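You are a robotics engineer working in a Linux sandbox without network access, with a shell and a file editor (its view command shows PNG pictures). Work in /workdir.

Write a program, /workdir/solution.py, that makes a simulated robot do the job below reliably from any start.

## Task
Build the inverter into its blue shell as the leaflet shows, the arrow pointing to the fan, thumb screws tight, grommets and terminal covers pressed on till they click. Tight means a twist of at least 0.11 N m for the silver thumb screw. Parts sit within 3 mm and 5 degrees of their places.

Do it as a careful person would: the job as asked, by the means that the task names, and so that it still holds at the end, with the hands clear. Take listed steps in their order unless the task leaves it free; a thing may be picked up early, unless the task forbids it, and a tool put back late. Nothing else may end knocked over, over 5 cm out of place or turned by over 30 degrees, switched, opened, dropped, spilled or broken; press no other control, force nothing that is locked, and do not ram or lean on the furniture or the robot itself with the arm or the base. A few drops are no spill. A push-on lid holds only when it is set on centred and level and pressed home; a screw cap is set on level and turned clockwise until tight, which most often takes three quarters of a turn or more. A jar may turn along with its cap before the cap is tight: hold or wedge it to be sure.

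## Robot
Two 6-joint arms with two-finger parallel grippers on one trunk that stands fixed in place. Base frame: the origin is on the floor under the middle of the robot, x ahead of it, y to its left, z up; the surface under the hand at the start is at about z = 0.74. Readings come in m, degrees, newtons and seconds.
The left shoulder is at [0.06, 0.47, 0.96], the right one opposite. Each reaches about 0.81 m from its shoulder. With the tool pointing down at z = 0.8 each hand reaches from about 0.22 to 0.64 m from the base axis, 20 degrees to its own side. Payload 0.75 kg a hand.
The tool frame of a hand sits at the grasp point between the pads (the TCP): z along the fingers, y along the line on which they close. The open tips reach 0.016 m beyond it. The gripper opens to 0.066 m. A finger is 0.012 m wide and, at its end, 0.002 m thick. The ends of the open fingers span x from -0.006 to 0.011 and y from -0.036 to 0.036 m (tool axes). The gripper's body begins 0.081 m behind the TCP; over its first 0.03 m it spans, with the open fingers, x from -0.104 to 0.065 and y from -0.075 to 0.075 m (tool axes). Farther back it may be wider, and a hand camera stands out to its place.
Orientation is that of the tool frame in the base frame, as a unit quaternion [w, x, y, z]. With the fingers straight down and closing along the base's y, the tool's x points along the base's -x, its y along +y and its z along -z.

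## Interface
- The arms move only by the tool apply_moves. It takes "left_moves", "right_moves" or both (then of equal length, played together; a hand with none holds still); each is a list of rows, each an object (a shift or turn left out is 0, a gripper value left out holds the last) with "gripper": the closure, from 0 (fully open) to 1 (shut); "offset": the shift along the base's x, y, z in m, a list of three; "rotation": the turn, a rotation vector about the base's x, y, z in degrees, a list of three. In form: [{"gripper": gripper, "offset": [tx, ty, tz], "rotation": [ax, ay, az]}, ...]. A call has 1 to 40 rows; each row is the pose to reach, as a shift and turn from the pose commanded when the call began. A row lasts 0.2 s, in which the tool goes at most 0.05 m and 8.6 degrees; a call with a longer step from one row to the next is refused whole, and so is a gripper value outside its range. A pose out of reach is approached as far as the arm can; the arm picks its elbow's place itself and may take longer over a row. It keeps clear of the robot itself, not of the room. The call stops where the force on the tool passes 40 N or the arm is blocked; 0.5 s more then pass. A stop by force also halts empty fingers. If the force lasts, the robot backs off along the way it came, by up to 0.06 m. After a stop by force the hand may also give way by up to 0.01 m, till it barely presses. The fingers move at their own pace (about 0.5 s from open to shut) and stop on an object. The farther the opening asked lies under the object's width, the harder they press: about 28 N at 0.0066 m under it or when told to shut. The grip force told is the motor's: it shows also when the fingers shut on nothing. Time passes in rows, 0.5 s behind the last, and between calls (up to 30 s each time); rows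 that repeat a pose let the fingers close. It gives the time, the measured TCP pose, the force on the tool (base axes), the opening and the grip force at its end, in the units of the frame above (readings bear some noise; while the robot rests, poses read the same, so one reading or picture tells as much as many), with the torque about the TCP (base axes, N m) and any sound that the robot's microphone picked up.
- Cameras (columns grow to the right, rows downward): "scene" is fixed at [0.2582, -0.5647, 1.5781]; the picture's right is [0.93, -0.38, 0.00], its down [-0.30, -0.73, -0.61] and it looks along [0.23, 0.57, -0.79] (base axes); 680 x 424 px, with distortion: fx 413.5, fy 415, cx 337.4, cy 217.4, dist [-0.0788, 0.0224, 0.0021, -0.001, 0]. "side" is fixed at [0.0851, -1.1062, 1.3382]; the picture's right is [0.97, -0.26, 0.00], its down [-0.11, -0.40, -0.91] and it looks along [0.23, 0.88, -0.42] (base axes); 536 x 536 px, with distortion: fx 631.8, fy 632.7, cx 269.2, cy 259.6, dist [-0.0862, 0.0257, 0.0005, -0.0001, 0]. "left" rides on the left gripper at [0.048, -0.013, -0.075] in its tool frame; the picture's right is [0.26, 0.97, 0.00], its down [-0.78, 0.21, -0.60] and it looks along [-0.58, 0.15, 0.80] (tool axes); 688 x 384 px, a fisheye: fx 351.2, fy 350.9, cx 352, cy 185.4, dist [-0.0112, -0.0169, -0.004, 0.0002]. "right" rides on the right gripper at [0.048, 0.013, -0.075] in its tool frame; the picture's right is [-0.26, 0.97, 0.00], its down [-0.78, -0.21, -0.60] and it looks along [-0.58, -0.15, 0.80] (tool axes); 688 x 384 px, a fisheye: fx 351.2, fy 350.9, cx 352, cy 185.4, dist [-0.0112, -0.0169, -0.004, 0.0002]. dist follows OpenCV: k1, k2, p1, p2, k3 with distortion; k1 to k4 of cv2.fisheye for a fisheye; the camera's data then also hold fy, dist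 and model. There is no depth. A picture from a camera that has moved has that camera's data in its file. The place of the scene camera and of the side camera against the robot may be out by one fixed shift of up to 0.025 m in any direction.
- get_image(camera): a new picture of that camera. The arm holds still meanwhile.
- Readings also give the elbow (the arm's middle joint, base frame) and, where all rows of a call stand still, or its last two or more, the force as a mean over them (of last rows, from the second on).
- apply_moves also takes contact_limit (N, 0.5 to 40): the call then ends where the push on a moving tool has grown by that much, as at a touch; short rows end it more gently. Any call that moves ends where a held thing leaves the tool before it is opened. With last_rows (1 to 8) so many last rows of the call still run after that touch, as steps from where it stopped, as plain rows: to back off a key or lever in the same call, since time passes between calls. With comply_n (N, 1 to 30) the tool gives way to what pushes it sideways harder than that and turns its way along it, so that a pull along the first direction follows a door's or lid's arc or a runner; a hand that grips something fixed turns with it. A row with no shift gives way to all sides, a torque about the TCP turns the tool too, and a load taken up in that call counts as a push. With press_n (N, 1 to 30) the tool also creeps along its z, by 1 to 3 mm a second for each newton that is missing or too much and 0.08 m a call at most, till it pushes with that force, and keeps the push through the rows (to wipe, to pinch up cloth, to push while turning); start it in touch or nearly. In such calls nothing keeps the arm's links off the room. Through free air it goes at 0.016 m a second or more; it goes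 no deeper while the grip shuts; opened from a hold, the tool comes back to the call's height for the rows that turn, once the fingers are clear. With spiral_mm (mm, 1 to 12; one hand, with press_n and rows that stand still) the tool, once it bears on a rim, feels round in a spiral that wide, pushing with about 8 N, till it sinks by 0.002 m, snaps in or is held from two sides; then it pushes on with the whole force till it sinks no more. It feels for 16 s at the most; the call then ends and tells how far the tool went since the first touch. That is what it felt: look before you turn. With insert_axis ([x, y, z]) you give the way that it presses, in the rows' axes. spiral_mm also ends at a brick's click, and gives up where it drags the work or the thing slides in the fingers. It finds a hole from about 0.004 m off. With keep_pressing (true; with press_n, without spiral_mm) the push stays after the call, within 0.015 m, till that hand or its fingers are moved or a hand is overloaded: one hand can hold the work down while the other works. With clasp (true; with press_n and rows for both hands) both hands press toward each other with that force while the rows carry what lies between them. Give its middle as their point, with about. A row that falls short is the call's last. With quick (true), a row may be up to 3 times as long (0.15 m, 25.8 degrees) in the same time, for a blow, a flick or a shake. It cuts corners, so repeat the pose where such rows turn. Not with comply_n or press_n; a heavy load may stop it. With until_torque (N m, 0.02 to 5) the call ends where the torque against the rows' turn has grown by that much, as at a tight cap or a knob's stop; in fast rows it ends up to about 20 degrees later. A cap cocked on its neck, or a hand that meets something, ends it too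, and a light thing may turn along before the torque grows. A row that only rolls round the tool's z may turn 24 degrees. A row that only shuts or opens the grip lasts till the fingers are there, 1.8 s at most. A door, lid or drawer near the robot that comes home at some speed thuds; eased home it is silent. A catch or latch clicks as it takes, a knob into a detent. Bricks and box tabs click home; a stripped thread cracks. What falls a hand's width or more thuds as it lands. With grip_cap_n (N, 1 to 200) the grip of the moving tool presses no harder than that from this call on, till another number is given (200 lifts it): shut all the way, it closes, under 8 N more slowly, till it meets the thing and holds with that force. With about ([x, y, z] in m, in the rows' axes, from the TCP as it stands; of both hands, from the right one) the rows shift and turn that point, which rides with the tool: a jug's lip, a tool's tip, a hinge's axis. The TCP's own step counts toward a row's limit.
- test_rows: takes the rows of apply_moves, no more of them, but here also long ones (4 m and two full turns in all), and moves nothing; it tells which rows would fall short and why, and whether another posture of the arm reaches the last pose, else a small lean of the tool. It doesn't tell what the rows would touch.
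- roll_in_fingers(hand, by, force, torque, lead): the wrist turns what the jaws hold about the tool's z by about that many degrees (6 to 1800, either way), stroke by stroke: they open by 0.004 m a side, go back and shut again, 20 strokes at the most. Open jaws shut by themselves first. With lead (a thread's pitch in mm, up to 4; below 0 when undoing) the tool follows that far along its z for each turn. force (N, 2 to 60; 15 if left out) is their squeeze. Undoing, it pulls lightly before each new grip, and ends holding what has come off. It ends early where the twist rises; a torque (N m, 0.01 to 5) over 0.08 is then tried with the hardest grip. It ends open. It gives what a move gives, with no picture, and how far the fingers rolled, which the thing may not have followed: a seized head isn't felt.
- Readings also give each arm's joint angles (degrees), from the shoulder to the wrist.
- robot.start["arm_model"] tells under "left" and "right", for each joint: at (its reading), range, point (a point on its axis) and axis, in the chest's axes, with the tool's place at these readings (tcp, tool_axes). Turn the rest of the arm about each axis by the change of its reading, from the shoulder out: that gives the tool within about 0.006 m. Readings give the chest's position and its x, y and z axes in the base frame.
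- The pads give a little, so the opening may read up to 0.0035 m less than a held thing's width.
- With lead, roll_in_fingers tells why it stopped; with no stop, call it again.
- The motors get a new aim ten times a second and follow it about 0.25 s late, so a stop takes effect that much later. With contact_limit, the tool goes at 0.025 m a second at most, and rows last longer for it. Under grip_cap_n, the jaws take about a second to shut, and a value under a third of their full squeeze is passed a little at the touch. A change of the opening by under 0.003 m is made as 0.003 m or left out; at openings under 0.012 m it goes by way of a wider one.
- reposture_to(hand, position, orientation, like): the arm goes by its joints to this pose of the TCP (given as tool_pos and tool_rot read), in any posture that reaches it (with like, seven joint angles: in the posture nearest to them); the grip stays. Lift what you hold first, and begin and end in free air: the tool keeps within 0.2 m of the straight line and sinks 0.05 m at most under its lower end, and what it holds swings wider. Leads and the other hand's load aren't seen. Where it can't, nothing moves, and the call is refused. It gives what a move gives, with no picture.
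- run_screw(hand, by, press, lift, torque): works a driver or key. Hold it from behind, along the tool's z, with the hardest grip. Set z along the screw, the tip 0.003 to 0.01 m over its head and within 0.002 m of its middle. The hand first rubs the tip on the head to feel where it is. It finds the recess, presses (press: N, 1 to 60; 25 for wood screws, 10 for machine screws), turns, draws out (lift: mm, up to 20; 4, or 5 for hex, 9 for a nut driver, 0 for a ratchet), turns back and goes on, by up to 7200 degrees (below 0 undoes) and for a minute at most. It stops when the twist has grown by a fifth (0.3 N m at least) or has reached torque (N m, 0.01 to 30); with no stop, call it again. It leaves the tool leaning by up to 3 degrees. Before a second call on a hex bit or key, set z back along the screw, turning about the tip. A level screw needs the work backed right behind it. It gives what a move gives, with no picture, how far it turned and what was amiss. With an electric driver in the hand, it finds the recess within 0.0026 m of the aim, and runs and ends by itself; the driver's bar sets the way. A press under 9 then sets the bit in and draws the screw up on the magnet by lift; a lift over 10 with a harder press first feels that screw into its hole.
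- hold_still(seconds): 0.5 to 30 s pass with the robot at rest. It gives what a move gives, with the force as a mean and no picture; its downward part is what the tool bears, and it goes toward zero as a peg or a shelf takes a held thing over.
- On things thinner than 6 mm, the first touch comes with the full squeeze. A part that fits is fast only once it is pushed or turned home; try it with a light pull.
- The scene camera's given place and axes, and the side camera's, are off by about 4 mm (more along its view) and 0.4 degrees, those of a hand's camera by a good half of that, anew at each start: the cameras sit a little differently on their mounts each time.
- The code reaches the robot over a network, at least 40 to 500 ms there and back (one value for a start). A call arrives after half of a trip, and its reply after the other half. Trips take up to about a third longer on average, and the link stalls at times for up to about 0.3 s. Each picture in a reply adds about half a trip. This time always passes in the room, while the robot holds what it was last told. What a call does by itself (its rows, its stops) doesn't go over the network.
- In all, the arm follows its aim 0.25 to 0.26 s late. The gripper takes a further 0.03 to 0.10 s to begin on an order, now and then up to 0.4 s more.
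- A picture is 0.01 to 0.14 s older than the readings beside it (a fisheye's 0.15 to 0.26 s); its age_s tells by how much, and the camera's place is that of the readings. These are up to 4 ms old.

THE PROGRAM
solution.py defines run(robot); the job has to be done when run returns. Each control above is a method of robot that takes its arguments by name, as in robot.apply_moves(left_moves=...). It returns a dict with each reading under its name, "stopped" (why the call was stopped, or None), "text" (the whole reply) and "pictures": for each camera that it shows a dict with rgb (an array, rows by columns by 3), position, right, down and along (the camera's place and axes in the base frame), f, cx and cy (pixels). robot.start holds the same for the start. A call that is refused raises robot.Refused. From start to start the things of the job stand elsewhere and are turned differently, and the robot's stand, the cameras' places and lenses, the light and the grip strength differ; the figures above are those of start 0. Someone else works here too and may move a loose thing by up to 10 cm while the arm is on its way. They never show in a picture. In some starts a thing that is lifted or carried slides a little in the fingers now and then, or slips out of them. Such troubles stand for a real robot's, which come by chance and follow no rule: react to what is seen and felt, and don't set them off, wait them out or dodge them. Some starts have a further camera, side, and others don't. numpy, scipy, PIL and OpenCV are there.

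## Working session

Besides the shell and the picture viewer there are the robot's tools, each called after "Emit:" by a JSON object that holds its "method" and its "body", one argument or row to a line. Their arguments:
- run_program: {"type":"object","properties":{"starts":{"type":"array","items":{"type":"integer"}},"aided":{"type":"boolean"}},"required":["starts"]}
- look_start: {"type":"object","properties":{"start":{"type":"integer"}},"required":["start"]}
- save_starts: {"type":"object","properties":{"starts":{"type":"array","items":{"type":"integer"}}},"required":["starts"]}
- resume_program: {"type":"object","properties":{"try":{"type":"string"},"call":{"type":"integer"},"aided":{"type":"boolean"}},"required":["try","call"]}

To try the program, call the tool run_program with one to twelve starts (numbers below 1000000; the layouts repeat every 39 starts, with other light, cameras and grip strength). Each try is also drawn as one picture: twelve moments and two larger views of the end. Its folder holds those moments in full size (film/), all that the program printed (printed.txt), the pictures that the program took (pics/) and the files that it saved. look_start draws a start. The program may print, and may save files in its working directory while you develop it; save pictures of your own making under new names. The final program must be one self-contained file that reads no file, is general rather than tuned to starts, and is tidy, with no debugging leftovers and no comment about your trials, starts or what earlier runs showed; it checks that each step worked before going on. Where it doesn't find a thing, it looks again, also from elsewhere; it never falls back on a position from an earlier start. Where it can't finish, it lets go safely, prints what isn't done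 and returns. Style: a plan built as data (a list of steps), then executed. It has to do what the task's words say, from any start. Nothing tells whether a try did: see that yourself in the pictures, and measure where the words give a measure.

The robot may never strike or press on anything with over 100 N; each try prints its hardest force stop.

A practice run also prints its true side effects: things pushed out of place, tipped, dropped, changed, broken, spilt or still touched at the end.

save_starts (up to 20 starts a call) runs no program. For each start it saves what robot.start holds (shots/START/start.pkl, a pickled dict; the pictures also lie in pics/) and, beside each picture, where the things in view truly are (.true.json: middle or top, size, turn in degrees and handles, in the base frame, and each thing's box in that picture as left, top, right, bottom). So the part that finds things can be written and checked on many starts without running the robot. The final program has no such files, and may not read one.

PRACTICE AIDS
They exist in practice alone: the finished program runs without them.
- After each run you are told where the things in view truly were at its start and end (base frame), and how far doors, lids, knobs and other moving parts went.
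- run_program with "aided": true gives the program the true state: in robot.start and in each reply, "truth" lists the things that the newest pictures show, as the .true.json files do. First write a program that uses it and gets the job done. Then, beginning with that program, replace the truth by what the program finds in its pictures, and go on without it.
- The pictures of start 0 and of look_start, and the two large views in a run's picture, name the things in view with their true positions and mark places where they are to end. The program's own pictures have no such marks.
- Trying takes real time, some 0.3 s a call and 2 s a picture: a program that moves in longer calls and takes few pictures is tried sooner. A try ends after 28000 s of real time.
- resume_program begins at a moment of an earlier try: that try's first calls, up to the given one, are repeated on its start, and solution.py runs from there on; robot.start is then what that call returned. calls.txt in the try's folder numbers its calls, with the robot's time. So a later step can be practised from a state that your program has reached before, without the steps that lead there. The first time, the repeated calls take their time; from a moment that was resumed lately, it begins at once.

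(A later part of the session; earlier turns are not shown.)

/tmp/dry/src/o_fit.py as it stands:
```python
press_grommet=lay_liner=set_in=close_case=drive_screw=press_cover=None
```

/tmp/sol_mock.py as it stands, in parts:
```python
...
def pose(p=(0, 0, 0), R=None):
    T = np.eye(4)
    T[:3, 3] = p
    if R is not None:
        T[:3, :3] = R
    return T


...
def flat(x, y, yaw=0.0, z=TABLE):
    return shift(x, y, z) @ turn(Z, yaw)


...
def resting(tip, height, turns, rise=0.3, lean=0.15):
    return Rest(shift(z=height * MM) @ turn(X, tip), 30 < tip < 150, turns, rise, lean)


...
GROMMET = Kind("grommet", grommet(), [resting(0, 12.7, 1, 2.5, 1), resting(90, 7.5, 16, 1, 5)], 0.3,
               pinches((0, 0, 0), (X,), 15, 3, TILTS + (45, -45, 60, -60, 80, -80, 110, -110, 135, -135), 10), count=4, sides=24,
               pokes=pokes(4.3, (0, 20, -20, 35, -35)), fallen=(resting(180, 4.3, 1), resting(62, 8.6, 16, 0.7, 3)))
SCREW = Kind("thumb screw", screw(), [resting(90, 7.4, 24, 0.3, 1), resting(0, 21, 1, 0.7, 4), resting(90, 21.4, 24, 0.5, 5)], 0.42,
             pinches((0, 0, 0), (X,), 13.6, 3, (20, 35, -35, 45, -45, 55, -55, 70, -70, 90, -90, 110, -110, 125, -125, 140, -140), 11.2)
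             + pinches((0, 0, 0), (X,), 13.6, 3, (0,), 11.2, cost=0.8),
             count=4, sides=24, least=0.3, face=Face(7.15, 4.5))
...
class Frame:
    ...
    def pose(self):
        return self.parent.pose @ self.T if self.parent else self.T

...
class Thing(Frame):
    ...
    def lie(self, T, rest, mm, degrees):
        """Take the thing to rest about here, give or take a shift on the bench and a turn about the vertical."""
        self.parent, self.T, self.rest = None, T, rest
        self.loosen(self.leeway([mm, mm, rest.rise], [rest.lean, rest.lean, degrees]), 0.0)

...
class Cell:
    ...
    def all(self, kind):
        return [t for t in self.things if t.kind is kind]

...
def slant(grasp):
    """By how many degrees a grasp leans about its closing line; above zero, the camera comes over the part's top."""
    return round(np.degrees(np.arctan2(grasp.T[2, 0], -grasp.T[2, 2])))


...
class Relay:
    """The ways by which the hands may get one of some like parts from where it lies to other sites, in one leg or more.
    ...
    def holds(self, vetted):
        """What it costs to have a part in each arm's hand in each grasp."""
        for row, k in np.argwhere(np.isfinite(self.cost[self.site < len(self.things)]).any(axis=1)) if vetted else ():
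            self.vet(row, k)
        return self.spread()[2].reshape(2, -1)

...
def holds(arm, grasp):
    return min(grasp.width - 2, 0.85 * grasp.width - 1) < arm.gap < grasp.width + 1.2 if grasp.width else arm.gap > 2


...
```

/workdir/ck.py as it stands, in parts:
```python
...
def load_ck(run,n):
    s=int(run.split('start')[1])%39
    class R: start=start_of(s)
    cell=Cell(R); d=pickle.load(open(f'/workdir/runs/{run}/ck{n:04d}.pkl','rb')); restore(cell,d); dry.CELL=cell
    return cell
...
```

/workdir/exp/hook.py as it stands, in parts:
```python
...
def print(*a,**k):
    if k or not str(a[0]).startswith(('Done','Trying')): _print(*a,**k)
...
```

```bash
cd /workdir && cat ck.py && cat dev.py && cat mk.sh && ls runs/059_start285/*.pkl | head -40 && cat src/o_fit.py
```

```text
"""offline restore of a run's checkpoint: cell=load_ck('040_start21',1624)"""
from dry import *
import dev,dry
_src=open('/workdir/exp/hook.py').read(); _a=_src.index('def _names'); _b=_src.index('def checkpoint'); _c=_src.index('def restore'); _d=_src.index("@around(None,'stand_case')")
COUNT=[0]; CALLS={}
exec(_src[_a:_b]+_src[_c:_d])
def load_ck(run,n):
    s=int(run.split('start')[1])%39
    class R: start=start_of(s)
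    cell=Cell(R); d=pickle.load(open(f'/workdir/runs/{run}/ck{n:04d}.pkl','rb')); restore(cell,d); dry.CELL=cell
    return cell
def remaining(cell): return [st for st in PLAN if free_seats(cell,st)]
def go(cell,steps=None):
    LOG.clear(); PICS.clear(); snap(cell,'start'); st=Stances(cell); steps=steps or remaining(cell); t0=time.time()
    try:
        while steps:
            step=steps[0]; stand_case(cell,st,steps)
            try: leg=fetch(cell,step)
            except NoWay:
                LOG.append('NOWAY'); st.barred.append((step,cell.one(LOWER).pose))
                if len(st.barred)>4: raise
                continue
            T=leg.site.host.pose@leg.place; q=leg.arm.joints_for(T@leg.grasp.T)
            LOG.append(f"{step.kind.name[:3] if not step.kind is SCREW else 'scr'}{leg.arm.side[0].upper()}{slant(leg.grasp) or ''}:{eff(leg,leg.pick):.1f},{eff(leg,T):.1f}(sh{q[1]:.0f} el{q[2]:.0f})")
            th=leg.thing; th.put(leg.site.host,leg.place,doubt(1,1)); th.rest=None; th.seat=leg.site.seat
            if not free_seats(cell,step): steps.pop(0)
    except Trouble as e: LOG.append('TROUBLE '+str(e))
    print(f'{time.time()-t0:.0f}s',' '.join(LOG),flush=True)
    snap(cell,'end'); P=PICS[:11]+PICS[11:][-1:]; P+=[P[0]*0]*(-len(P)%4); cv2.imwrite('v/ck.png',np.vstack([np.hstack(P[i:i+4]) for i in range(0,len(P),4)]))
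if __name__=='__main__':
    for a in sys.argv[1:]:
        r,n=a.split(':'); print(a,end=' '); go(load_ck(r if '_' in r else '040_start'+r,int(n)))
import os; os.environ["OMP_NUM_THREADS"]=os.environ["OPENBLAS_NUM_THREADS"]="1"
import pickle,glob,json,os,sys,time
for _f in sorted(glob.glob('/workdir/src/*.py')): exec(compile(open(_f).read(),_f,'exec'))
from mont import montage
np.set_printoptions(linewidth=200,precision=2,suppress=True)
def load(run,name='log'): return pickle.load(open(glob.glob(f'/workdir/runs/{run}*/{name}.pkl')[0],'rb'))
def overlay(view,items,scale=2,crop=None,gamma=0.75):
    im=(255*(view.rgb[:,:,::-1]/255.)**gamma).astype(np.uint8)
    im=cv2.resize(im,None,fx=scale,fy=scale,interpolation=cv2.INTER_CUBIC)
    cols=[(0,0,255),(0,255,0),(255,0,255),(0,255,255),(255,255,0)]
    for k,(shape,T) in enumerate(items):
        Tc=inv(view.T)@T
        idx=shape.outline(inv(Tc)[:3,3]); P=apply(Tc,shape.samples[idx,:3]); uv=view.pixels(P[P[:,2]>.01])
        for u,v in (uv+.5)*scale-.5:
            if -5<u<1e4 and -5<v<1e4: cv2.circle(im,(int(round(u)),int(round(v))),0 if scale<2.5 else 1,cols[k%5],-1)
    if crop is not None:
        x0,y0,x1,y1=[int(c*scale) for c in crop]; im=im[y0:y1,x0:x1]
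    return np.ascontiguousarray(im)
def crop_at(v,p,half=50,scale=3,items=()):
    u,w=np.clip(v.project(np.array(p)).astype(int),half,v.size-half)
    return overlay(v,items,scale,(u-half,w-half,u+half,w+half))
def rect(v,F,o,ax,ay,x,y,res=5,gamma=.6,step=10):
    xs=np.arange(x[0],x[1],1/res); ys=np.arange(y[1],y[0],-1/res); P=np.array(o)+xs[None,:,None]*np.array(ax)+ys[:,None,None]*np.array(ay)
    uv=v.project(apply(F,P*MM)).astype(np.float32); im=cv2.remap(v.rgb[:,:,::-1].copy(),uv[...,0],uv[...,1],cv2.INTER_CUBIC); im=(255*(im/255.)**gamma).astype(np.uint8)
    for a in range(-400,400,step):
        for b in range(-400,400,step):
            if x[0]<a<x[1] and y[0]<b<y[1]: cv2.circle(im,(int((a-x[0])*res),int((y[1]-b)*res)),1,(0,255,255),-1)
        if x[0]<a<x[1]: cv2.putText(im,str(a),(int((a-x[0])*res)-10,im.shape[0]-4),0,.35,(0,255,0),1)
        if y[0]<a<y[1]: cv2.putText(im,str(a),(1,int((y[1]-a)*res)+4),0,.35,(0,255,0),1)
    return im
def tune(make,params,obs,fixed=(),rounds=(4,3,2,2),prior=1.0,verbose=True):
    """obs: list of dict(view,T,spread[,guess,extra]); joint fit of the dims and each pose (Schur)"""
    P=dict(params); names=[k for k in P if k not in fixed]; P0=dict(P)
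    for o in obs: o.setdefault('guess',o['T'].copy())
    for reach in rounds:
        H=np.eye(len(names))/prior**2/25; b=np.array([P0[k]-P[k] for k in names])/prior**2/25; cov=[]
        sh=make(**P); S=sh.samples; D=[]
        for k in names:
            s2=make(**{**P,k:P[k]+0.01}); d=np.zeros((len(S),3))
            for si,(a,c) in enumerate(zip(sh.solids,s2.solids)):
                dc=(c.corners-a.corners)/0.01
                if not np.abs(dc).max()>1e-9 or not a.drawn: continue
                rows=np.flatnonzero(S[:,13]==si); j=0
                for e in a.edges:
                    cnt=max(1,round(norm(e[1]-e[0])/sh.spacing)); t=((np.arange(cnt)+.5)/cnt)[:,None]
                    i0=np.abs(a.corners-e[0]).sum(1).argmin(); i1=np.abs(a.corners-e[1]).sum(1).argmin()
                    d[rows[j:j+cnt]]=dc[i0]*(1-t)+dc[i1]*t; j+=cnt
            D.append(d)
        D=np.array(D)
        for o in obs:
            v=o['view']
            f=fit_shape(v,sh,o['guess'],o['spread'],(reach,),start=o['T'],hidden_by=o.get('hid',())); o['T']=f.T; o['cover']=f.cover; cov.append(f.cover)
            sa=inv(v.T)@f.T; e=find_edges(v,sh,sa,reach,[(a,inv(v.T)@b_) for a,b_ in o.get('hid',())])
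            if len(e.index)<6: continue
            miss,J=edge_misfit(v,sa,e); sc=max(.6,reach/3); w=e.weights/(1+(miss/sc)**2)**2
            Jd=np.einsum('knj,nj->nk',D[:,e.index],J[:,:3])
            pr=np.linalg.inv(o['spread']); A=pr+J.T@(w[:,None]*J); B=J.T@(w[:,None]*Jd); g=J.T@(w*miss)-pr@twist(inv(o['guess'])@f.T)
            H+=Jd.T@(w[:,None]*Jd)-B.T@np.linalg.solve(A,B); b+=Jd.T@(w*miss)-B.T@np.linalg.solve(A,g)
        st=np.linalg.solve(H,b)
        for k,s in zip(names,st): P[k]+=s
    sd=np.sqrt(np.diag(np.linalg.inv(H)))
    if verbose: print('cover',np.round(np.percentile(cov,[0,10,50,90]),2),', '.join(f'{k}={P[k]:.2f}'+(f'(±{s:.1f})' if s>.15 else '') for k,s in zip(names,sd)))
    return P
def read_pic(path):
    p=json.load(open(path[:-3]+'json')); p['rgb']=cv2.imread(path)[:,:,::-1].copy(); return p
def start_of(s): return pickle.load(open(f'/workdir/shots/{s}/start.pkl','rb'))
def obs(run,n):
    d=pickle.load(open(glob.glob(f'/workdir/runs/{run}/o{n:03d}.pkl')[0],'rb')); p=dict(d['pic']); p['rgb']=cv2.imdecode(p['rgb'],1)
    v=View(p); v.T=d['T']; v.things=d['things']; v.gap=d['gap']; v.M=d['M']; v.side=d['side']; v.load=d['load']; v.note=d.get('note'); v.tool=d.get('tool'); v.n=n
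    w,h=v.size; rays=v.rays(np.stack(np.meshgrid(np.arange(1,w,3),np.arange(1,h,3)),-1))
    hid=(fingers(round(v.gap*2)/2).cast(v.M[:3,3],rays@v.M[:3,:3].T)[1]>=0)|(rays[:,2]<.5)
    v.clear=1-cv2.dilate(cv2.resize(hid.reshape((h+1)//3,-1).astype(np.uint8),(w,h),interpolation=cv2.INTER_NEAREST),np.ones((5,5),np.uint8)); return v
def all_obs(run): return [obs(run,int(f[-7:-4])) for f in sorted(glob.glob(f'/workdir/runs/{run}*/o???.pkl'))]
def poses(v,k): return [T for n,T in v.things if n==k]
def survey_log(s,run='027'):
    d=pickle.load(open(f'/workdir/runs/{run}_start{s}/log.pkl','rb'))
    for l in d['log']: l['pic']=dict(l['pic'],rgb=cv2.imdecode(l['pic']['rgb'],1))
    for k,p in d['start']['pictures'].items(): p['rgb']=cv2.imdecode(p['rgb'],1)
    return d
def replay(s,run='027'):
    d=survey_log(s,run)
    class R: start=d['start']
    cell=Cell(R); [a.sight_fingers(d['start']['pictures'][a.side]) for a in cell.arms]; shots=[]
    for l in d['log'][1:]:
        a=cell.arms[l['side']=='right']; a.read(l['reply']); v=a.take(l['pic']); v.arm,v.reply=a,l['reply']; shots.append(v)
    tr={(t['name'],tuple(t['centre'])):t for l in d['log'] for t in l['truth']}
    return cell,shots,list(tr.values())

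def calibrated(s):
    cell,V,tr=replay(s); c=pickle.load(open(f'/workdir/v/cal{s}.pkl','rb')); K={k.name:k for k in list(globals().values()) if isinstance(k,Kind)}
    for v,T in zip(V,c['T']): v.T=T
    return V,tr,[(n,K[n].shape,T) for n,T in c['things']],[(Shape([Solid(o,'any') for o in sh]),T) for sh,T in c['B']]
KINDS={k.name:k for k in list(globals().values()) if isinstance(k,Kind)}
def ob(run,n):
    d=pickle.load(open(glob.glob(f'/workdir/runs/{run}/o{n:03d}.pkl')[0],'rb')); p=dict(d['pic']); p['rgb']=cv2.imdecode(p['rgb'],1)
    v=View(p,list(d['greys'])); v.__dict__.update({k:d[k] for k in d if k not in('pic','greys')}); v.n=n; v.bounds=[(Shape([Solid(o,'any') for o in sh]),T) for sh,T in d['bounds']]
    w,h=v.size; rays=v.rays(np.stack(np.meshgrid(np.arange(1,w,3),np.arange(1,h,3)),-1))
    hid=(fingers(round(v.gap*2)/2).cast(v.M[:3,3],rays@v.M[:3,:3].T)[1]>=0)|(rays[:,2]<.5)
    v.clear=1-cv2.dilate(cv2.resize(hid.reshape((h+1)//3,-1).astype(np.uint8),(w,h),interpolation=cv2.INTER_NEAREST),np.ones((5,5),np.uint8)); return v
def drawn(v,scale=1.0,bare=False):
    im=cv2.resize((255*(v.rgb[:,:,::-1]/255.)**.75).astype(np.uint8),None,fx=scale,fy=scale,interpolation=cv2.INTER_CUBIC)
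    for k in [] if bare else v.fits+v.missed:
        n,T=v.things[k]; shape=KINDS[n].shape; col=(0,0,255) if k in v.missed else (0,255,255) if k==v.load else (0,255,0)
        Tc=inv(v.T)@T; P=apply(Tc,shape.samples[shape.outline(inv(Tc)[:3,3]),:3]); uv=((v.pixels(P[P[:,2]>.01])+.5)*scale).astype(int)
        uv=uv[(uv>=0).all(1)&(uv<im.shape[1::-1]).all(1)]; im[uv[:,1],uv[:,0]]=col
    return im
#!/bin/bash
# mk.sh starts...
cd /workdir; cp solution.py /tmp/sol_mock.py
echo "$@" | tr ' ' '\n' | xargs -P2 -I{} bash -c 'export MD=/tmp/mock{}; rm -rf $MD; r=$(timeout 600 python mock.py {} ${RATE:-0} 2>&1 | tail -3 | tr "\n" " "); echo "$r $(grep -E "TROUBLE|Error" $MD/log.txt | cut -c12-75 | sort | uniq -c | tr -s " \n" " ")"; rm -f $MD/*.pkl'
runs/059_start285/ck0067.pkl
runs/059_start285/ck0106.pkl
runs/059_start285/ck0163.pkl
runs/059_start285/ck0221.pkl
runs/059_start285/ck0306.pkl
runs/059_start285/ck0326.pkl
runs/059_start285/ck0408.pkl
runs/059_start285/ck0447.pkl
runs/059_start285/ck0480.pkl
runs/059_start285/ck0520.pkl
runs/059_start285/ck0580.pkl
runs/059_start285/ck0613.pkl
runs/059_start285/ck0644.pkl
runs/059_start285/ck0647.pkl
runs/059_start285/ck0711.pkl
runs/059_start285/ck0826.pkl
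runs/059_start285/ck0946.pkl
runs/059_start285/ck1088.pkl
runs/059_start285/ck1182.pkl
runs/059_start285/ck1263.pkl
runs/059_start285/ck1335.pkl
runs/059_start285/ck1426.pkl
runs/059_start285/ck1467.pkl
runs/059_start285/ck1502.pkl
runs/059_start285/ck1513.pkl
runs/059_start285/ck1526.pkl
runs/059_start285/ck1588.pkl
runs/059_start285/ck1657.pkl
runs/059_start285/ck1725.pkl
runs/059_start285/ck1815.pkl
runs/059_start285/ck1908.pkl
runs/059_start285/ck1977.pkl
runs/059_start285/ck2068.pkl
runs/059_start285/ck2110.pkl
runs/059_start285/ck2170.pkl
runs/059_start285/ck2221.pkl
runs/059_start285/o001.pkl
runs/059_start285/o002.pkl
runs/059_start285/o003.pkl
runs/059_start285/o004.pkl


# ---------------------------------------------------------------- building parts in

LINER_LEAN = shift(y=-0.034) @ turn(X, 6) @ shift(y=0.034)  # leaves room for a finger between the liner and the wall
GRIP_PUSH, POKE_PUSH = 25, 60  # N, as asked for; a part slips in the fingers beyond the first
LID_HOLE = Face(2.6, 0, hole=True)
HEAD = shift(z=0.01) @ turn(X, 180)
STROKE, LAST_STROKE = 280, 100  # degrees
FIRM, TIGHT = 0.05, 0.125  # N m: the rise of the twist that ends a stroke, and what a screw must bear
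PITCH = 0.5 * MM


def set_in(berth):
    berth.insert()
    berth.let_go()


def slide_in(berth):
    """There is little room for the fingers to open beside the board."""
    berth.insert()
    berth.let_go(berth.leg.grasp.width + 8)


def lay_pad(berth):
    """Nothing guides the pad, so it is trued just over its place."""
    berth.insert()
    for allowed in (0.5, 0.7, 0.9):
        if norm(berth.off[:2]) > allowed * MM:
            berth.arm.settle(berth.goal(0.0007) @ berth.lead, berth.lead, (0.35, 0.35, 0.8, 2, 1.5, 1), tries=6)
            berth.look()
    berth.let_go()


def check_fit(berth):
    """A part that does not sit right counts as loose again."""
    berth.confirm()
    if not berth.home:
        berth.thing.seat = None
        raise Trouble("the %s does not sit right" % berth.thing.name)


def review(cell, thing):
    """Check once more on a part that lies loose in its seat."""
    thing.loosen(thing.leeway([3, 3, 0], [0, 0, 4]))
    thing.berth.arm = cell.look_at(thing.middle, 0.17, thing).arm
    check_fit(thing.berth)


def wipe(berth):
    """Push the liner to and fro with the shut fingertips, so that neither edge stays up on a ledge."""
    cell, ways = berth.cell, LINER.pokes
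    costs = reach_costs(cell, ways, berth.target) + [[arm is not berth.arm] for arm in cell.arms]
    costs += [crowding(way, shift(z=0.004) @ berth.target, cell.scenery([berth.thing])) for way in ways]
    side, k = np.unravel_index(costs.argmin(), costs.shape)
    arm = berth.arm = cell.arms[side]

    def touch(aside, height):
        return berth.target @ shift(y=aside * MM, z=height * MM) @ ways[k].T

    cell.travel(arm, touch(0, 20), 0)
    cell.observe(arm, berth.thing)
    arm.glide(touch(0, 0), pace=0.006, free=False)
    path = [arm.reach(touch(aside, 0)) for aside in (0, *range(0, 14, 2), *range(14, -14, -2), -14, -12, -10)]
    arm.play(np.array(arm.aims_for(path)) + arm.yielding(-4 * Z, PINCH))
    berth.thing.loosen(berth.thing.play())
    arm.draw_back(0.05)


def lay_liner(berth):
    berth.lean = LINER_LEAN
    berth.approach()
    berth.enter(berth.entry.heights[0])
    berth.arm.glide(berth.goal(-0.001), pace=0.003, free=False)
    berth.let_go(5)
    wipe(berth)


def check_liner(berth):
    berth.cell.look_at(berth.thing.middle, 0.2, berth.thing)
    berth.confirm()
    berth.thing.watched = False


def lid_offsets(cell):
    """How far the upper shell's holes lie off their posts at two opposite corners, in the case's axes."""
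    case, offsets = cell.one(LOWER), []
    for a in (1, -1):
        for b in (a, -a, a):
            post = shift(a * 0.101, b * 0.0375, 0.0609)
            with suppress(Blind):
                view = cell.look_at((case.pose @ post)[:3, 3], 0.14, cell.one(UPPER))
                fit = fit_shape(view, LID_HOLE, case.pose @ post, doubt([2, 2, 0.01], 0.01), (10, 6, 4, 2, 2))
                if fit.cover > 0.7:
                    expected = apply(inv(fit.T), (case.pose @ post)[:3, 3]) * (1, 1, 0)
                    bore = find_bore(view, fit.T, (case.pose @ post)[:3, 3])
                    offsets.append(-expected - 0.7 * (bore - expected) * (norm(bore - expected) < 1.5 * MM))
                    break
        else:
            raise Trouble("the upper shell's holes are not to be seen")
    return np.array(offsets)


def true_lid(berth):
    """Shift the upper shell until its holes are over the posts. From here on, both shells are measured as one."""
    cell, lid, case = berth.cell, berth.thing, berth.cell.one(LOWER)
    check_fit(berth)
    for allowed in (1.2, 1.4, 1.7, 2.1):
        offsets = lid_offsets(cell)
        off, worst = np.r_[offsets.mean(axis=0), 0, 0, (offsets[0] - offsets[1])[1] / 0.202], np.linalg.norm(offsets, axis=1).max()
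        lid.put(case, untwist(off) @ berth.place, doubt([0.3, 0.3, 0.2], [0.3, 0.1, 0.15]))
        if worst < allowed * MM:
            break
        if worst > 3.3 * MM or allowed == 2.1:
            lid.seat = None
            raise Trouble("the upper shell's holes are off the posts")
        arm, grasp = berth.arm, berth.leg.grasp
        close_in(cell, berth.leg._replace(pick=lid.pose))
        try:
            lid.T = untwist(off) @ berth.place
            arm.settle(case.pose @ shift(z=0.001) @ berth.place, grasped(berth.leg), (0.3, 0.3, 1.0, 1.5, 0.4, 0.2), tries=12)
            arm.relax()
        finally:
            arm.grip(grasp.opening)
            arm.draw_back(0.035)
            lid.put(case, berth.place, lid.play())
    lid.put(case, lid.T, doubt(0, 0))
    case.shape = joined([case, lid])
    for thing in cell.riders(cell.one(BOARD)) + [lid]:
        thing.watched = False


# ---- push fits

@contextmanager
def steadied(berth, T, gap):
    """Have the other hand hold the case if a push from the tool pose T would slide it. Yields how to brace it."""
    cell, helper, case = berth.cell, berth.arm.partner, berth.cell.one(LOWER)
    if not berth.entry.level:
        yield lambda force: None
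        return
    if (grasp := steadying(cell, berth.arm, T, gap)[1]) is None:
        raise NoWay("the %s hand cannot hold the case" % helper.side)
    close_in(cell, Leg(case, helper, grasp, case.pose, None, None))
    try:
        hold = helper.lead(helper.q, 0)
        yield lambda force: helper.play([hold + helper.yielding(0.8 * force * berth.axis - min(force, 10) * Z, PINCH)] * 2)
    finally:
        helper.relax()
        helper.grip(grasp.opening)
        helper.draw_back(0.04)


def press(berth, home, point, most, brace, highest=np.inf):
    """Push a point of the tool towards where it is in the pose `home`, harder and harder, until the part clicks.

    Tells whether it got below the height `highest`; if a light push does not do that, no harder one is tried.
    A part that gets far beyond its place has missed it.
    """
    arm, axis, lowest = berth.arm, berth.axis, -0.011

    def height():
        return axis @ (apply(arm.tool.pose, point) - apply(home, point))

    def push(force, rows):
        aim = arm.lead(arm.reach(pose(height() * axis) @ home), 0) + arm.yielding(-force * axis, point)
        arm.play(aim + arm.tremor(pose(point), 0.5 * MM, rows))

    with suppress(Stopped):
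        for force in (8, *range(15, most + 1, 5)):
            brace(force)
            push(force, 4)
            astray = height() < lowest or force > 8 and height() > highest
            if arm.clicked or arm.partner.clicked or astray or norm(arm.force) > 35:
                break
        for share in (0.5, 0):
            push(share * force, 0)
            brace(share * force)
    berth.clicked = arm.clicked or arm.partner.clicked
    return berth.clicked or lowest < height() < highest


def push_on(berth):
    """Line a part up, and push it on as far as the grip can."""
    berth.approach()
    if not berth.entry.level:
        berth.touch_down()
    berth.arm.clicked = berth.arm.partner.clicked = False
    with steadied(berth, berth.goal(0), berth.opening) as brace:
        for _ in range(2):
            berth.work_in()
            if press(berth, berth.goal(0), berth.lead[:3, 3], GRIP_PUSH, brace, berth.entry.depth + 0.0025):
                berth.release()
                break
            berth.back_out()
        else:
            raise Trouble("the %s does not go in" % berth.thing.name)
    berth.arm.draw_back(0.035)


def poke(berth):
    """Press on a part's end with the shut fingertips."""
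    cell, thing = berth.cell, berth.thing
    places, ways = thing.kind.alike(berth.place), thing.kind.pokes
    costs = reach_costs(cell, ways, berth.host.pose @ places)
    costs[:, 1 - cell.arms.index(berth.arm)] += np.inf if berth.entry.level else 1
    vetted = set()
    while (best := np.unravel_index(costs.argmin(), costs.shape)) not in vetted:
        vetted.add(best)
        at, way = berth.host.pose @ places[best[0]], ways[best[2]]
        costs[best] += crowding(way, at, cell.scenery([thing]), 0.02 * berth.axis)
        if berth.entry.level and np.isfinite(costs[best]):
            costs[best] += steadying(cell, berth.arm, at @ way.T, 0)[0] / 2
    if np.isinf(costs[best]):
        raise NoWay("no hand can press on the %s" % thing.name)
    k, side, way = best
    arm, home = cell.arms[side], places[k] @ ways[way].T
    spot = inv(ways[way].T) @ shift(z=thing.kind.shape.high[2])

    def goal(short):
        return pose((berth.off[2] + short) * berth.axis) @ berth.host.pose @ home

    berth.arm, arm.busy = arm, True
    cell.travel(arm, goal(0.012) @ shift(z=-0.02), 0)
    with steadied(berth, goal(0), 0) as brace:
        cell.observe(arm, thing)
        arm.glide(goal(0.006), pace=0.012)
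        cell.observe(arm, thing)
        arm.settle(goal(0) @ spot, spot, (1, 1, 1.2, 3, 3, 9), SHORT, tries=5)
        arm.advance(spot, SHORT + MM)
        press(berth, berth.host.pose @ home, spot[:3, 3], POKE_PUSH, brace)
        arm.glide(pose(0.015 * berth.axis) @ arm.tool.pose, pace=0.006, free=False)
    thing.loosen(doubt([0, 0, 4], 0))
    arm.spoilt += [] if berth.clicked else [goal(0)]
    arm.unload()
    arm.draw_back(0.03)
    arm.grip(30)


def press_home(berth):
    """A part is home once it has clicked, or if three of the hardest pushes have left it in its place."""
    for _ in range(3):
        if not berth.clicked:
            berth.confirm()
            poke(berth)
    if berth.clicked:
        berth.thing.put(berth.host, berth.place, doubt(0.3, [1, 1, 0]))
        berth.cell.observe(berth.arm)
    else:
        berth.confirm()
        if not berth.home:
            raise Trouble("the %s has not clicked" % berth.thing.name)


# ---- screws

def wind(arm, angle):
    """Turn what the fingers hold clockwise, pressing down lightly. Tells whether it grew firm on the way."""
    start = arm.lead(arm.q, 0) + arm.yielding(-2 * Z, PINCH)
    arm.play([start])
    with suppress(Stopped):
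        arm.play([start + arm.clockwise * angle] * 3, until_torque=FIRM)
    arm.relax()
    return not arm.aim_known


def bears_twist(arm):
    """Have the wrist try what the fingers hold with the full twist. Tells whether it stood that.

    That leaves the fingers wide open, perhaps with one behind a fin, so the hand rises before they close.
    """
    arm.read(arm.robot.roll_in_fingers(hand=arm.side, by=120, force=30, torque=TIGHT, lead=PITCH / MM))
    stood = "rose to the torque" in arm.reply["text"]
    arm.lose_aim()
    arm.draw_back(0.025)
    return stood


def take_head(berth, angle):
    """Wind the open hand back for a stroke, centre it on the screw and shut it. Returns how far it may turn."""
    arm = berth.arm
    arm.regain_aim()
    arm.play([np.r_[arm.aim[:5], -arm.chain.sense * angle / 2]] * 2)
    berth.cell.observe(arm)
    if gap_between(arm.tool.pose, twirl(berth, arm.tool.pose))[0] > 0.008:
        arm.glide(twirl(berth, arm.tool.pose) @ shift(z=-0.002), pace=0.006)
    arm.settle(twirl(berth, arm.tool.pose) @ HEAD, HEAD, (0.7, 0.8, 0.8, 1.2, 1.2, 10), tries=6)
    arm.grip(0)
    if not holds(arm, TWIRL):
        raise Trouble("the fingers did not shut on the thumb screw")
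    return angle / 2 - arm.chain.sense * arm.q[5]


def twirl(berth, like):
    """The tool's pose on the head of a screw in its post, turned about the vertical like another pose."""
    return pose(berth.thing.pose[:3, 3]) @ turn(Z, heading(like[:3, 0])) @ TWIRL.T


def stand_screw(berth):
    """Put a screw into its post, down to the thread."""
    berth.approach()
    berth.touch_down()
    berth.work_in()
    berth.let_go()


def tighten(berth):
    """Turn a screw, stroke by stroke, until it feels firm and then bears the full twist."""
    cell, screw, firm = berth.cell, berth.thing, False
    poses = spins(pose(screw.pose[:3, 3]), 6) @ TWIRL.T @ shift(z=-0.035)
    costs = np.array([np.minimum(effort(arm, poses), NEVER) + np.isnan(arm.joints_for_all(poses)[:, 0]) for arm in cell.arms])
    side, k = np.unravel_index(costs.argmin(), costs.shape)
    arm = berth.arm = cell.arms[side]
    over = arm.reach(poses[k])
    cell.travel(arm, arm.pose_at(np.r_[over[:5], -arm.chain.sense * STROKE / 2]), TWIRL.opening)
    for short in (0.014, 0.002):
        view = cell.observe(arm, screw)
        if screw not in view.fits and berth.find_hole(view) is not None:
            screw.lose()
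            raise Trouble("the thumb screw is not in its hole")
        arm.glide(twirl(berth, arm.tool.pose) @ shift(z=-short), pace=0.006)
    try:
        for _ in range(18):
            angle = take_head(berth, LAST_STROKE if firm else STROKE)
            if firm and bears_twist(arm):
                return
            firm = not firm and wind(arm, angle)
            arm.grip(TWIRL.opening)
            screw.T = screw.T @ shift(z=-np.clip(berth.off[2], 0, PITCH * angle / 360))
            screw.loosen(doubt([0.25, 0.25, 0.15], 0))
    finally:
        arm.grip(TWIRL.opening)
        arm.draw_back(0.035)
    raise Trouble("the thumb screw does not get tight")
```

```bash
cd /workdir && cat src/p_plan.py src/q_run.py src/i_cell.py
```

```text
# ---------------------------------------------------------------- the job

@dataclass(eq=False)
class Step:
    """Fill each of the `seats` (poses in the lower shell's frame) with a part of a kind.

    `put` gets the held part into its seat; `secure` makes it fast and checks it.
    `host` is the part that it fits to; `slants` limits the grasp's tilt; it `hides` a part that may have strayed meanwhile;
    `finish` is a grasp that has to be within reach in the seat afterwards. Just before the step, the case may be `light` enough
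    to be lifted; `unsteady` is the cost of moving it then, for what lies loose on it.
    """
    text: str
    kind: Kind
    seats: list
    entry: Entry
    put: callable
    secure: callable
    host: Kind = LOWER
    slants: tuple = (-90, 90)
    hides: Kind = None
    finish: Grasp = None
    light: bool = False
    unsteady: float = 0

    @cached_property
    def fitting(self):
        """For each seat: the part's poses in it and the grasps that have room there, with the cost of their crowding."""
        ways = {id(seat): [(at, k, crowding(grasp, roomy(self.kind, at), built_before(self.kind), self.kind.rise * at[:3, 2]))
                           for at in self.kind.alike(seat)[:self.kind.sides:1 + self.kind.small] for k, grasp in enumerate(self.kind.grasps)
                           if self.slants[0] <= slant(grasp) <= self.slants[1] and (at @ grasp.T)[2, 2] < -0.35] for seat in self.seats}
        return {key: [way for way in found if np.isfinite(way[2])] for key, found in ways.items()}


BOARD_SEAT = shift(z=0.0068)
FAN_SEAT, OUTLET_SEAT = shift(-0.1124, 0, 0.003) @ turn(Z, -90), shift(0.1124, 0, 0.003) @ turn(Z, 90)
END_ENTRY = Entry((0.0266,), 0.04, np.eye(4), (0.35, 0.7, 1.2, 1.5, 0.6, 0.8))
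SCREW_ENTRY = Entry((0.0087,), 0.02, shift(z=-0.0175), (0.3, 0.3, 1.2, 1.5, 1.5, 9), ((1, 0.8), (1.5, 1.1), (2, 1.5)),
                    hole=Face(2.6, -7.6, hole=True), depth=0.004, give=0)
COVER_ENTRY = Entry((0.0155,), 0.025, shift(z=-0.0095), (0.4, 0.4, 1.2, 1.5, 1.5, 9), depth=0.008, level=True)
PLAN = [
    Step("press the grommets into the flanges", GROMMET, [shift(a * 0.07, b * 0.061, 0.0128) for a, b in CORNERS],
         Entry((0.0084,), 0.03, shift(z=-0.0127), (0.5, 0.5, 1.2, 2, 2, 9), depth=0.005), push_on, press_home,
         slants=(-30, 30), light=True),
    Step("lay the liner in the lower shell", LINER, [shift(z=0.003)],
         Entry((0.008,), 0.06, np.eye(4), (0.6, 0.8, 1.2, 1.5, 1, 0.8)), lay_liner, check_liner, light=True),
    Step("set the circuit board on the liner", BOARD, [BOARD_SEAT],
         Entry((0.023, 0.003), 0.045, np.eye(4), (0.5, 0.7, 1.2, 1, 0.6, 0.5)), set_in, check_fit, light=True),
    Step("lay the thermal pad on the heat sink", PAD, [BOARD_SEAT @ shift(-0.022, 0.0298, 0.049)],
         Entry((0.0,), 0.03, np.eye(4), (0.7, 0.6, 1.2, 2, 1.5, 1.2), rubs=(), depth=0.0015), lay_pad, check_fit, host=BOARD),
    Step("slide the fan end in at the arrow's head", FAN, [FAN_SEAT], END_ENTRY, slide_in, check_fit, unsteady=20),
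    Step("slide the outlet end in", OUTLET, [OUTLET_SEAT], END_ENTRY, slide_in, check_fit, unsteady=20),
    Step("put the upper shell on", UPPER, [UPPER_SEAT],
         Entry((0.029, 0), 0.03, np.eye(4), (0.45, 0.35, 1.2, 1, 0.5, 0.25)), set_in, true_lid, hides=PAD, unsteady=20),
    Step("screw the thumb screws tight", SCREW, [UPPER_SEAT @ shift(a * 0.101, b * 0.0375, 0.0385) for a, b in CORNERS],
         SCREW_ENTRY, stand_screw, tighten, slants=(0, 55), finish=TWIRL, unsteady=15),
] + [
    Step("press the %s on" % kind.name, kind, [FAN_SEAT @ shift(x, -0.0185, 0.042) @ turn(X, 90)], COVER_ENTRY, push_on, press_home,
         host=FAN) for kind, x in ((RED_COVER, 0.0271), (BLACK_COVER, -0.0271))
]


def put_back(cell, arm):
    """Put down the part that a hand holds at the easiest site, or else where it was taken from."""
    leg, thing = arm.leg, arm.load
    relay = Relay(cell, [thing], resting_sites(cell, [thing], at_once=True), grasps=[leg.grasp._replace(T=inv(thing.T))])
    origin = Site(leg.pick, 0, cell.bench, RACK_ENTRY, thing.rest or thing.kind.rests[0])
    for way in itertools.chain(relay.outlets(arm), [leg._replace(site=origin, place=leg.pick)]):
        with suppress(Trouble):
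            put_down(cell, anchored(way))
        if arm.load is None:
            return
    arm.drop()


def clear_away(cell):
    """Get both hands empty and out of the way, as far as that can be done."""
    for arm in cell.arms:
        with suppress(Trouble, cell.robot.Refused):
            if arm.load:
                put_back(cell, arm)
        with suppress(Trouble, cell.robot.Refused):
            arm.busy = arm.load is not None
            cell.park(arm)


def find_lost(cell, step, sought):
    """Look for all that is lost; for what the step can do without, only once."""
    for thing in cell.things:
        needed = thing.kind in (step.kind, LOWER)
        if thing.lost and thing.kind not in HOLDERS and (needed or thing not in sought) and not seek(cell, thing):
            sought.append(thing)
            if needed:
                raise Trouble("the %s is nowhere to be seen" % thing.name)


def carry_out(cell, stances, steps):
    """Do the first of the steps. After a trouble the hands are cleared and the rest of the step is planned anew."""
    step, case, berth, troubles, sought = steps[0], cell.one(LOWER), None, 0, []
    while berth or free_seats(cell, step):
        if step.hides and loose(cell, step.hides):
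            carry_out(cell, stances, [other for other in PLAN if other.kind is step.hides] + steps)
        try:
            if troubles and not case.lost:
                with suppress(Trouble):
                    locate_case(cell)
            find_lost(cell, step, sought)
            if not (berth and berth.seated()):
                if not (step.hides and cell.one(step.kind).parent is case):
                    stand_case(cell, stances, steps)
                    for thing in cell.all(step.hides):
                        review(cell, thing)
                berth = Berth(cell, fetch(cell, step))
                step.put(berth)
            step.secure(berth)
            berth = None
        except (Trouble, cell.robot.Refused) as trouble:
            troubles += 1
            if troubles > 8 + 2 * len(step.seats):
                raise
            print("Trying again to %s: %s." % (step.text, trouble))
            if isinstance(trouble, NoWay):
                stances.barred.append((step, case.pose))
            elif cell.attempt:
                cell.attempt[0].spoilt.append(cell.attempt[1])
            clear_away(cell)
            cell.attempt = None
    for arm in cell.arms:
        arm.spoilt.clear()


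def run(robot):
    cell, steps = Cell(robot), list(PLAN)
    try:
        calibrate(cell)
        survey(cell)
        stances = Stances(cell)
        while steps:
            carry_out(cell, stances, steps)
            print("Done:", steps.pop(0).text)
    except (Trouble, robot.Refused) as trouble:
        print("Giving up: %s." % trouble)
    clear_away(cell)
    for step in steps:
        print("Not done:", step.text)


# ---------------------------------------------------------------- the robot at its bench

EASY = np.array([30, 10, 80, 0, 80, 0])
PARKED = np.array([8, -14, 121, 0, 73, 0])
JOINT_SPARE = np.array([5, 2.5, 10, 15, 5, 12])
SLIP = carried(pose(PINCH), doubt([2.5, 0.3, 2.5], [1, 8, 1]))  # how a held part may slide, in the tool frame
DECOY = Shape([box((-20, 20), (-20, 20), (0, 15), "any")])
GAZES = np.array([turn(Z, b) @ turn(Y, 180 - s) @ turn(Z, r) for s in (8, 20, 32, 44) for b in range(0, 360, 20) for r in range(0, 360, 20)])


def hand(gap):
    return [(fingers(round(gap)), np.eye(4)), (HAND_BODY, np.eye(4))]


def room(pieces, T, scenery, far=0.01):
    """How far the pieces (shapes and their poses in a frame at T) keep from the scenery, up to `far`."""
    for (shape, own), (other, there) in itertools.product(pieces, scenery):
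        if far > -0.01:
            far = min(far, separation(shape, T @ own, other, there, max(far, 0.0)))
    return far


def headroom(pieces, T):
    """How far the pieces keep above the bench."""
    return min(apply(T @ own, shape.corners)[:, 2].min() for shape, own in pieces) - TABLE


def vacated(view, thing, screens):
    """Whether a picture shows bare bench well within where a thing's main paint should be."""
    grid, eye = np.mgrid[3:view.size[0]:6, 3:view.size[1]:6].T, view.T[:3, 3]
    rays = view.rays(grid) @ view.T[:3, :3].T
    far, solid, _ = thing.shape.cast(apply(inv(thing.pose), eye), rays @ thing.pose[:3, :3])
    own = (thing.shape.paints[solid] == thing.shape.paints[0]) & (view.clear[3::6, 3::6].ravel() > 0)
    for other, T in screens:
        own[own] = other.cast(apply(inv(T), eye), rays[own] @ T[:3, :3])[0] > far[own]
    step = 6 * norm(thing.middle - eye) / view.f[0]
    own = cv2.erode(np.uint8(own.reshape(grid.shape[:2])), np.ones((1 + 2 * int(np.ceil(0.004 / step)),) * 2)) > 0
    bare = own & (cv2.blur(view.shows("bench"), (9, 9))[3::6, 3::6] > 200)
    return bare.sum() > max(0.15 * own.sum(), (0.01 / step) ** 2)


def effort(arm, T, weight=0):
    """How much harder than at ease it is for an arm to work at each of many tool poses; infinite where it cannot.

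    Far out, the shoulder is too weak to lift a `weight`. Poses like those at which work has lately been `spoilt` count as harder,
    and from the third time on as impossible.
    """
    q = arm.joints_for_all(T)
    _, shoulder, elbow, twisted, pitch, roll = np.moveaxis(q, -1, 0)
    moment = (1.2 + weight) * np.linalg.norm(T[..., :2, 3] - arm.chain.shoulder[:2], axis=-1)
    moment += 3.65 * UPPER_ARM * np.sin(np.radians(shoulder + CROOK)) + 2 * FOREARM * np.sin(np.radians(shoulder + elbow))
    inside = ((q > JOINT_RANGE[0] + JOINT_SPARE) & (q < JOINT_RANGE[1] - JOINT_SPARE)).all(axis=-1)
    over = np.maximum(0, [(shoulder - 56) / 8, (shoulder - 63) / 1.2, (58 - elbow) / 15, np.minimum((48 - elbow) / 4, 3.5),
                          (elbow - 145) / 15, (35 - pitch) / 18, (pitch - 105) / 12, (abs(twisted) - 45) / 45, (abs(roll) - 130) / 25,
                          np.sign(weight) * np.minimum((moment - 2.37) / 0.022, 5)])
    on_deck = ((T[..., 0, :] @ HAND_BULK < 0.22) & (T[..., 2, :] @ HAND_BULK < 0.885)).any(axis=-1)
    failed = sum(1.5 * np.exp(-(((T - S)[..., :2, 1:] / (0.2, 0.2, 0.02)) ** 2).sum(axis=(-1, -2))) for S in arm.spoilt)
    return np.where(inside & (T[..., 2, 2] < -0.35) & ~on_deck & (failed < 4), (over ** 2).sum(axis=0) + failed, np.inf)


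def spaced(arm, stops):
    """Joints in steps of one row along straight runs between the stops, easing off at both ends."""
    stops = np.array(stops)
    fine = np.vstack([np.linspace(a, b, 8, endpoint=False) for a, b in zip(stops, stops[1:])] + [stops[-1]])
    poses = [arm.chain.forward(q) for q in fine]
    rows = np.cumsum([0] + [max(np.divide(gap_between(a, b), (0.035, 7.0))) + 1e-6 for a, b in zip(poses, poses[1:])])
    marks = np.linspace(0, rows[-1], int(rows[-1]) + 2)[1:]
    marks = np.r_[marks[0] / 3, marks[:-1], marks[-1] - marks[0] * np.array([0.45, 0.15, 0])]
    return list(np.array([np.interp(marks, rows, column) for column in fine.T]).T)


class Cell:
    """The arms, the things, and the ways of the hands between them."""

    def __init__(self, robot):
        self.robot, self.belief, self.things = robot, Belief(), []
        self.bench = Frame(self.belief, None, np.eye(4), doubt(0, 0))
        self.arms = [Arm(robot, side, self.belief) for side in ("left", "right")]
        self.arms[0].partner, self.arms[1].partner = self.arms[::-1]
        self.bounds, self.decoys, self.attempt = [], [], None

    def add(self, kind):
        self.things.append(Thing(self.belief, kind))
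        return self.things[-1]

    def all(self, kind):
        return [t for t in self.things if t.kind is kind]

    def one(self, kind):
        return self.all(kind)[0]

    @property
    def unsure(self):
        """Whether something tall stands in an unknown place."""
        return any(thing.lost and thing.shape.high[2] > 0.04 for thing in self.things)

    def riders(self, thing):
        """A thing and all that is built into it."""
        return [thing] + [r for t in self.things if t.parent is thing for r in self.riders(t)]

    def scenery(self, without=()):
        """The shapes and poses of all that a hand may run into. What has been built in is taken to be just in its seat."""
        things = [(t.shape, t.pose if t.seat is None else self.one(LOWER).pose @ t.seat) for t in self.things if t not in without]
        return [(shape, T) for shape, T in things if T[2, 3] > 0] + self.bounds[1:] + [(DECK, np.eye(4))]

    def miss(self, thing):
        """Note that a thing could not be had. A small one is looked for anew if it may have rolled; in the end it is taken for a decoy."""
        thing.misses += 1
        if thing.kind.small and thing.rest and (thing.rest.lying or thing.misses % 3 == 0):
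            self.decoys += [(DECOY, flat(*thing.middle[:2], 0))] * (thing.misses % 3 == 0)
            thing.lose()

    # ---- looking

    def observe(self, arm, *doubted, only=None):
        """Take a picture and measure the things near the hand in it. The load and the `doubted` may have shifted.

        With empty hands, work stops if a large thing has gone from its place, unless it has been found just there again before.
        """
        view = arm.take(arm.picture())
        self.measure_in(view, only or self.things, doubted)
        for thing in () if arm.busy or arm.partner.busy else view.missed:
            movable = thing.rest and thing.shape.radius > 0.04 and thing.kind not in (RACK, STAND)
            refound = any(norm(haunt - thing.middle) < 0.008 for haunt in thing.haunts[-1:])
            if movable and not refound and vacated(view, thing, self.screening(thing, view.T[:3, 3])):
                thing.lose()
                raise Trouble("the %s has been moved" % thing.name)
        return view

    def measure_in(self, view, things, doubted=()):
        eye, load = view.frame.pose[:3, 3], view.arm.load
        view.fits, view.missed = {}, {}
        for thing in sorted(things, key=lambda t: (t is not load, t not in doubted, -t.shape.radius)):
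            ray, size = thing.middle - eye, thing.shape.radius
            if thing.watched and norm(ray) < 0.3 + size and angle_between(ray, view.T[:3, 2]) < 60 + np.degrees(size / norm(ray)):
                jolt = carried(inv(thing.T), SLIP) if thing is load else thing.play() if thing in doubted or thing.kind is LOWER else None
                least = thing.kind.least + (0.15 if jolt is None and thing.kind.small else 0)
                screens = self.screening(thing, eye)
                aspects = [(thing.shape, screens, least)]
                if thing.kind.face and angle_between(-ray, thing.pose[:3, 2]) < 50:
                    whole = thing is not load and (thing.kind is not SCREW or thing.rest is not None and thing.rest.lying)
                    aspects = [(thing.kind.face, screens + [(view.fingers, view.arm.tool.pose)], 0.5)] + aspects * whole
                for aspect in aspects:
                    fit, believed = measure(view, thing, *aspect, jolt=jolt)
                    if believed:
                        break
                (view.fits if believed else view.missed)[thing] = fit

    def screening(self, thing, eye):
        """The things that may stand between the eye and this one."""
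        ray, screens = thing.middle - eye, []
        for other in self.things:
            to = other.middle - eye
            aside = norm(to - ray * np.clip(to @ ray / (ray @ ray), 0, 1))
            if other is not thing and other.watched and aside < other.shape.radius + thing.shape.radius:
                screens.append((other.shape, other.pose))
        return screens

    def look_at(self, target, distance, *doubted, unlike=None, arms=None):
        """Observe a point from the easiest free place; with `unlike`, from another side than in that picture."""
        options = []
        for arm in arms or self.arms:
            eyes = pose(target) @ GAZES @ shift(z=-distance)
            T = eyes @ turn(X, -10) @ inv(arm.camera.T)
            q = arm.joints_for_all(T)
            cost = effort(arm, T) + (np.arccos(-GAZES[:, 2, 2]) / 0.44) ** 2 + (((q - arm.q) / (200, 200, 200, 90, 200, 200)) ** 2).sum(axis=1)
            cost += arm.busy * 1e3 + (self.bounds == []) * 1e3 * np.maximum(0, T[:, 0, 3] - 0.57)
            if unlike is not None:
                cost += 4 * np.maximum(0, 1 - np.linalg.norm(eyes[:, :3, 3] - unlike.T[:3, 3], axis=1) / (0.7 * distance))
            options += [(cost[k], arm, T[k]) for k in np.argsort(cost)[:150] if cost[k] < 100]
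        safe = 0.07 if self.unsure else 0.035
        for _, arm, T in sorted(options, key=lambda option: option[0]):
            if headroom(hand(FINGER_TRAVEL), T) > safe and room(hand(FINGER_TRAVEL), T, self.scenery(), 0.02) > 0.015:
                self.travel(arm, T, None if arm.load else FINGER_TRAVEL)
                return self.observe(arm, *doubted)
        if distance < 0.23:
            return self.look_at(target, distance + 0.04, *doubted, unlike=unlike, arms=arms)
        raise Blind("there is no place to look from")

    # ---- moving

    def route(self, arm, goal, lowest):
        """Joints by which the hand and its load get to a goal through free air, crossing no lower than `lowest`."""
        other = arm.partner
        scenery = self.scenery(self.riders(arm.load) if arm.load else ()) + [(shape, other.tool.pose) for shape, _ in hand(other.gap)]
        pieces = hand(arm.gap) + ([(arm.load.shape, arm.load.T)] if arm.load else [])

        def room_at(q):
            T = arm.pose_at(q)
            return room(pieces, T, scenery, min(0.02, headroom(pieces, T)))

        def raised(q, height):
            T = arm.pose_at(q)
            inward = unit((arm.chain.shoulder - T[:3, 3]) * (1, 1, 0))
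            tries = (arm.joints_for(pose(height * (Z + k * inward)) @ T) for k in ((0.8, 0.4, 0) if q[2] < 55 else (0, 0.4, 0.8, -0.6)))
            return next((r for r in tries if r is not None and room_at(r) > min(0.012, room_at(q))), q)

        start, best = arm.q, (-1.0, None)
        ends = room_at(start), room_at(goal)
        tops = [arm.pose_at(q)[2, 3] for q in (start, goal)]
        for level, via in [(z, []) for z in (0, 0.83, 0.86, 0.89, 0.93, 0.98) if z >= lowest] + [(z, [EASY]) for z in (0.9, 1.0)]:
            stops = [raised(q, level - z) if level > z + 0.01 else q for q, z in zip((start, goal), tops)]
            between = [np.r_[(start + goal)[0] / 2, q[1:3] - 15, q[3:5], (start + goal)[5] / 2] for q in via]
            path = spaced(arm, [start, stops[0]] + between + [stops[1], goal])
            worst = 1.0
            for k, q in enumerate(path[:-1]):
                need = min(0.015, ends[0] + 0.002 * k, ends[1] + 0.002 * (len(path) - 2 - k)) - MM
                worst = min(worst, room_at(q) - need)
                if worst < best[0]:
                    break
            if worst >= 0:
                return path
            best = max(best, (worst, path), key=lambda pair: pair[0])
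        if best[0] < -0.008:
            raise Trouble("the %s hand has no free way" % arm.side)
        return best[1]

    def travel(self, arm, T, gap=None):
        """Take a hand to a pose, round all that is known to be in the way."""
        goal = arm.reach(T)
        if not arm.partner.busy:
            self.park(arm.partner)
        self.go(arm, goal, gap)

    def go(self, arm, goal, gap=None):
        """Far out, the joints' friction may pass for a blow. So a stopped hand tries once more, higher up and closer in."""
        load = arm.load
        for last, lowest in enumerate((0.86 * self.unsure, 0.89)):
            arm.regain_aim()
            try:
                return arm.steer(self.route(arm, goal, lowest), gap)
            except Stopped:
                if last or arm.load is not load:
                    raise

    def park(self, arm):
        if np.abs(arm.q - PARKED)[:5].max() > 5:
            self.go(arm, np.r_[PARKED[:5], arm.q[5] / 2])
```

```bash
cd /workdir && cat > t14.py <<'EOF'
from ck import *
cell=load_ck('059_start285',2221)
for t in cell.all(SCREW): print(t.lost,t.seat is not None,t.pose[:3,3],t.rest)
for kind,rest in ((SCREW,resting(180,4.5,1)),(GROMMET,GROMMET.fallen[0])):
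    t=[t for t in cell.all(kind) if t.seat is None][0] if kind is SCREW else cell.all(kind)[0]
    for xy in ((0.35,0.3),(0.45,-0.3),(0.55,0.25)):
        t.seat=None; t.lie(flat(*xy,0)@rest.T,rest,1,1)
        r=Relay(cell,[t],[]); c=r.holds(vetted=True)
        print(kind.name,xy,{slant(g):np.round(c[:,k].min(),1) for k,g in enumerate(kind.grasps) if np.isfinite(c[:,k].min())})
EOF
python t14.py; grep -n "thumb screw" runs/059_start285/log.txt | head -30
```

```text
False True [0.34 0.05 0.81] None
False False [ 0.54 -0.12  0.75] Rest(T=array([[ 1.  ,  0.  ,  0.  ,  0.  ],
       [ 0.  ,  0.  , -1.  ,  0.  ],
       [ 0.  ,  1.  ,  0.  ,  0.01],
       [ 0.  ,  0.  ,  0.  ,  1.  ]]), lying=True, turns=24, rise=0.3, lean=1)
False True [0.41 0.06 0.81] None
False True [ 0.36 -0.15  0.81] None
thumb screw (0.35, 0.3) {}
thumb screw (0.45, -0.3) {}
thumb screw (0.55, 0.25) {}
grommet (0.35, 0.3) {}
grommet (0.45, -0.3) {}
grommet (0.55, 0.25) {}
75:  search thumb screw 0.91/507@0.529,0.075 0.93/415@0.492,0.119 0.89/425@0.281,0.128 0.80/266@0.367,-0.187 0.46/94@0.186,0.260
76:== t=125 c=57 cpu=33 inspect thumb screw [522.4  76.5 747.4] -0.0
78:  match thumb screw 0.91
81:== t=135 c=60 cpu=34 inspect thumb screw [485.3 116.8 747.4] -0.0
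83:  match thumb screw 0.95
86:== t=138 c=62 cpu=34 inspect thumb screw [282.6 122.1 747.4] -0.0
88:  match thumb screw 0.95
91:== t=142 c=64 cpu=35 inspect thumb screw [ 372.  -182.6  747.4] -0.0
93:  match thumb screw 0.95
115:  search thumb screw 0.95/201@0.329,0.163
116:== t=206 c=94 cpu=50 inspect thumb screw [332.  169.  747.4] -0.0
118:  match thumb screw 0.95
124:   TROUBLE ('the thumb screw is not where it was',) @ sight < close_in < pick < shift_part < set_aside < stand_case < carry_out
129:  search thumb screw 0.68/128@0.565,0.140
130:== t=236 c=104 cpu=57 inspect thumb screw [571.2 138.6 747.4] -0.0
132:  match thumb screw 0.75
399:  search thumb screw 0.95/183@0.295,-0.194
400:== t=982 c=518 cpu=140 inspect thumb screw [ 293.1 -187.5  747.4] -0.0
402:  match thumb screw 0.94
687:  search thumb screw 0.89/170@0.535,0.405
688:== t=1793 c=973 cpu=204 inspect thumb screw [535.4 411.9 747.4] -0.0
690:  match thumb screw 0.94
774:  search thumb screw 0.77/162@0.332,0.126
775:== t=2044 c=1111 cpu=222 inspect thumb screw [337.9 128.  747.4] -0.0
777:  match thumb screw 0.49
780:  match thumb screw 0.6
800:  search thumb screw 0.80/169@0.333,0.128
801:== t=2094 c=1138 cpu=230 inspect thumb screw [329.3 121.9 747.4] -0.0
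803:  match thumb screw 0.76
806:  match thumb screw 0.78
```

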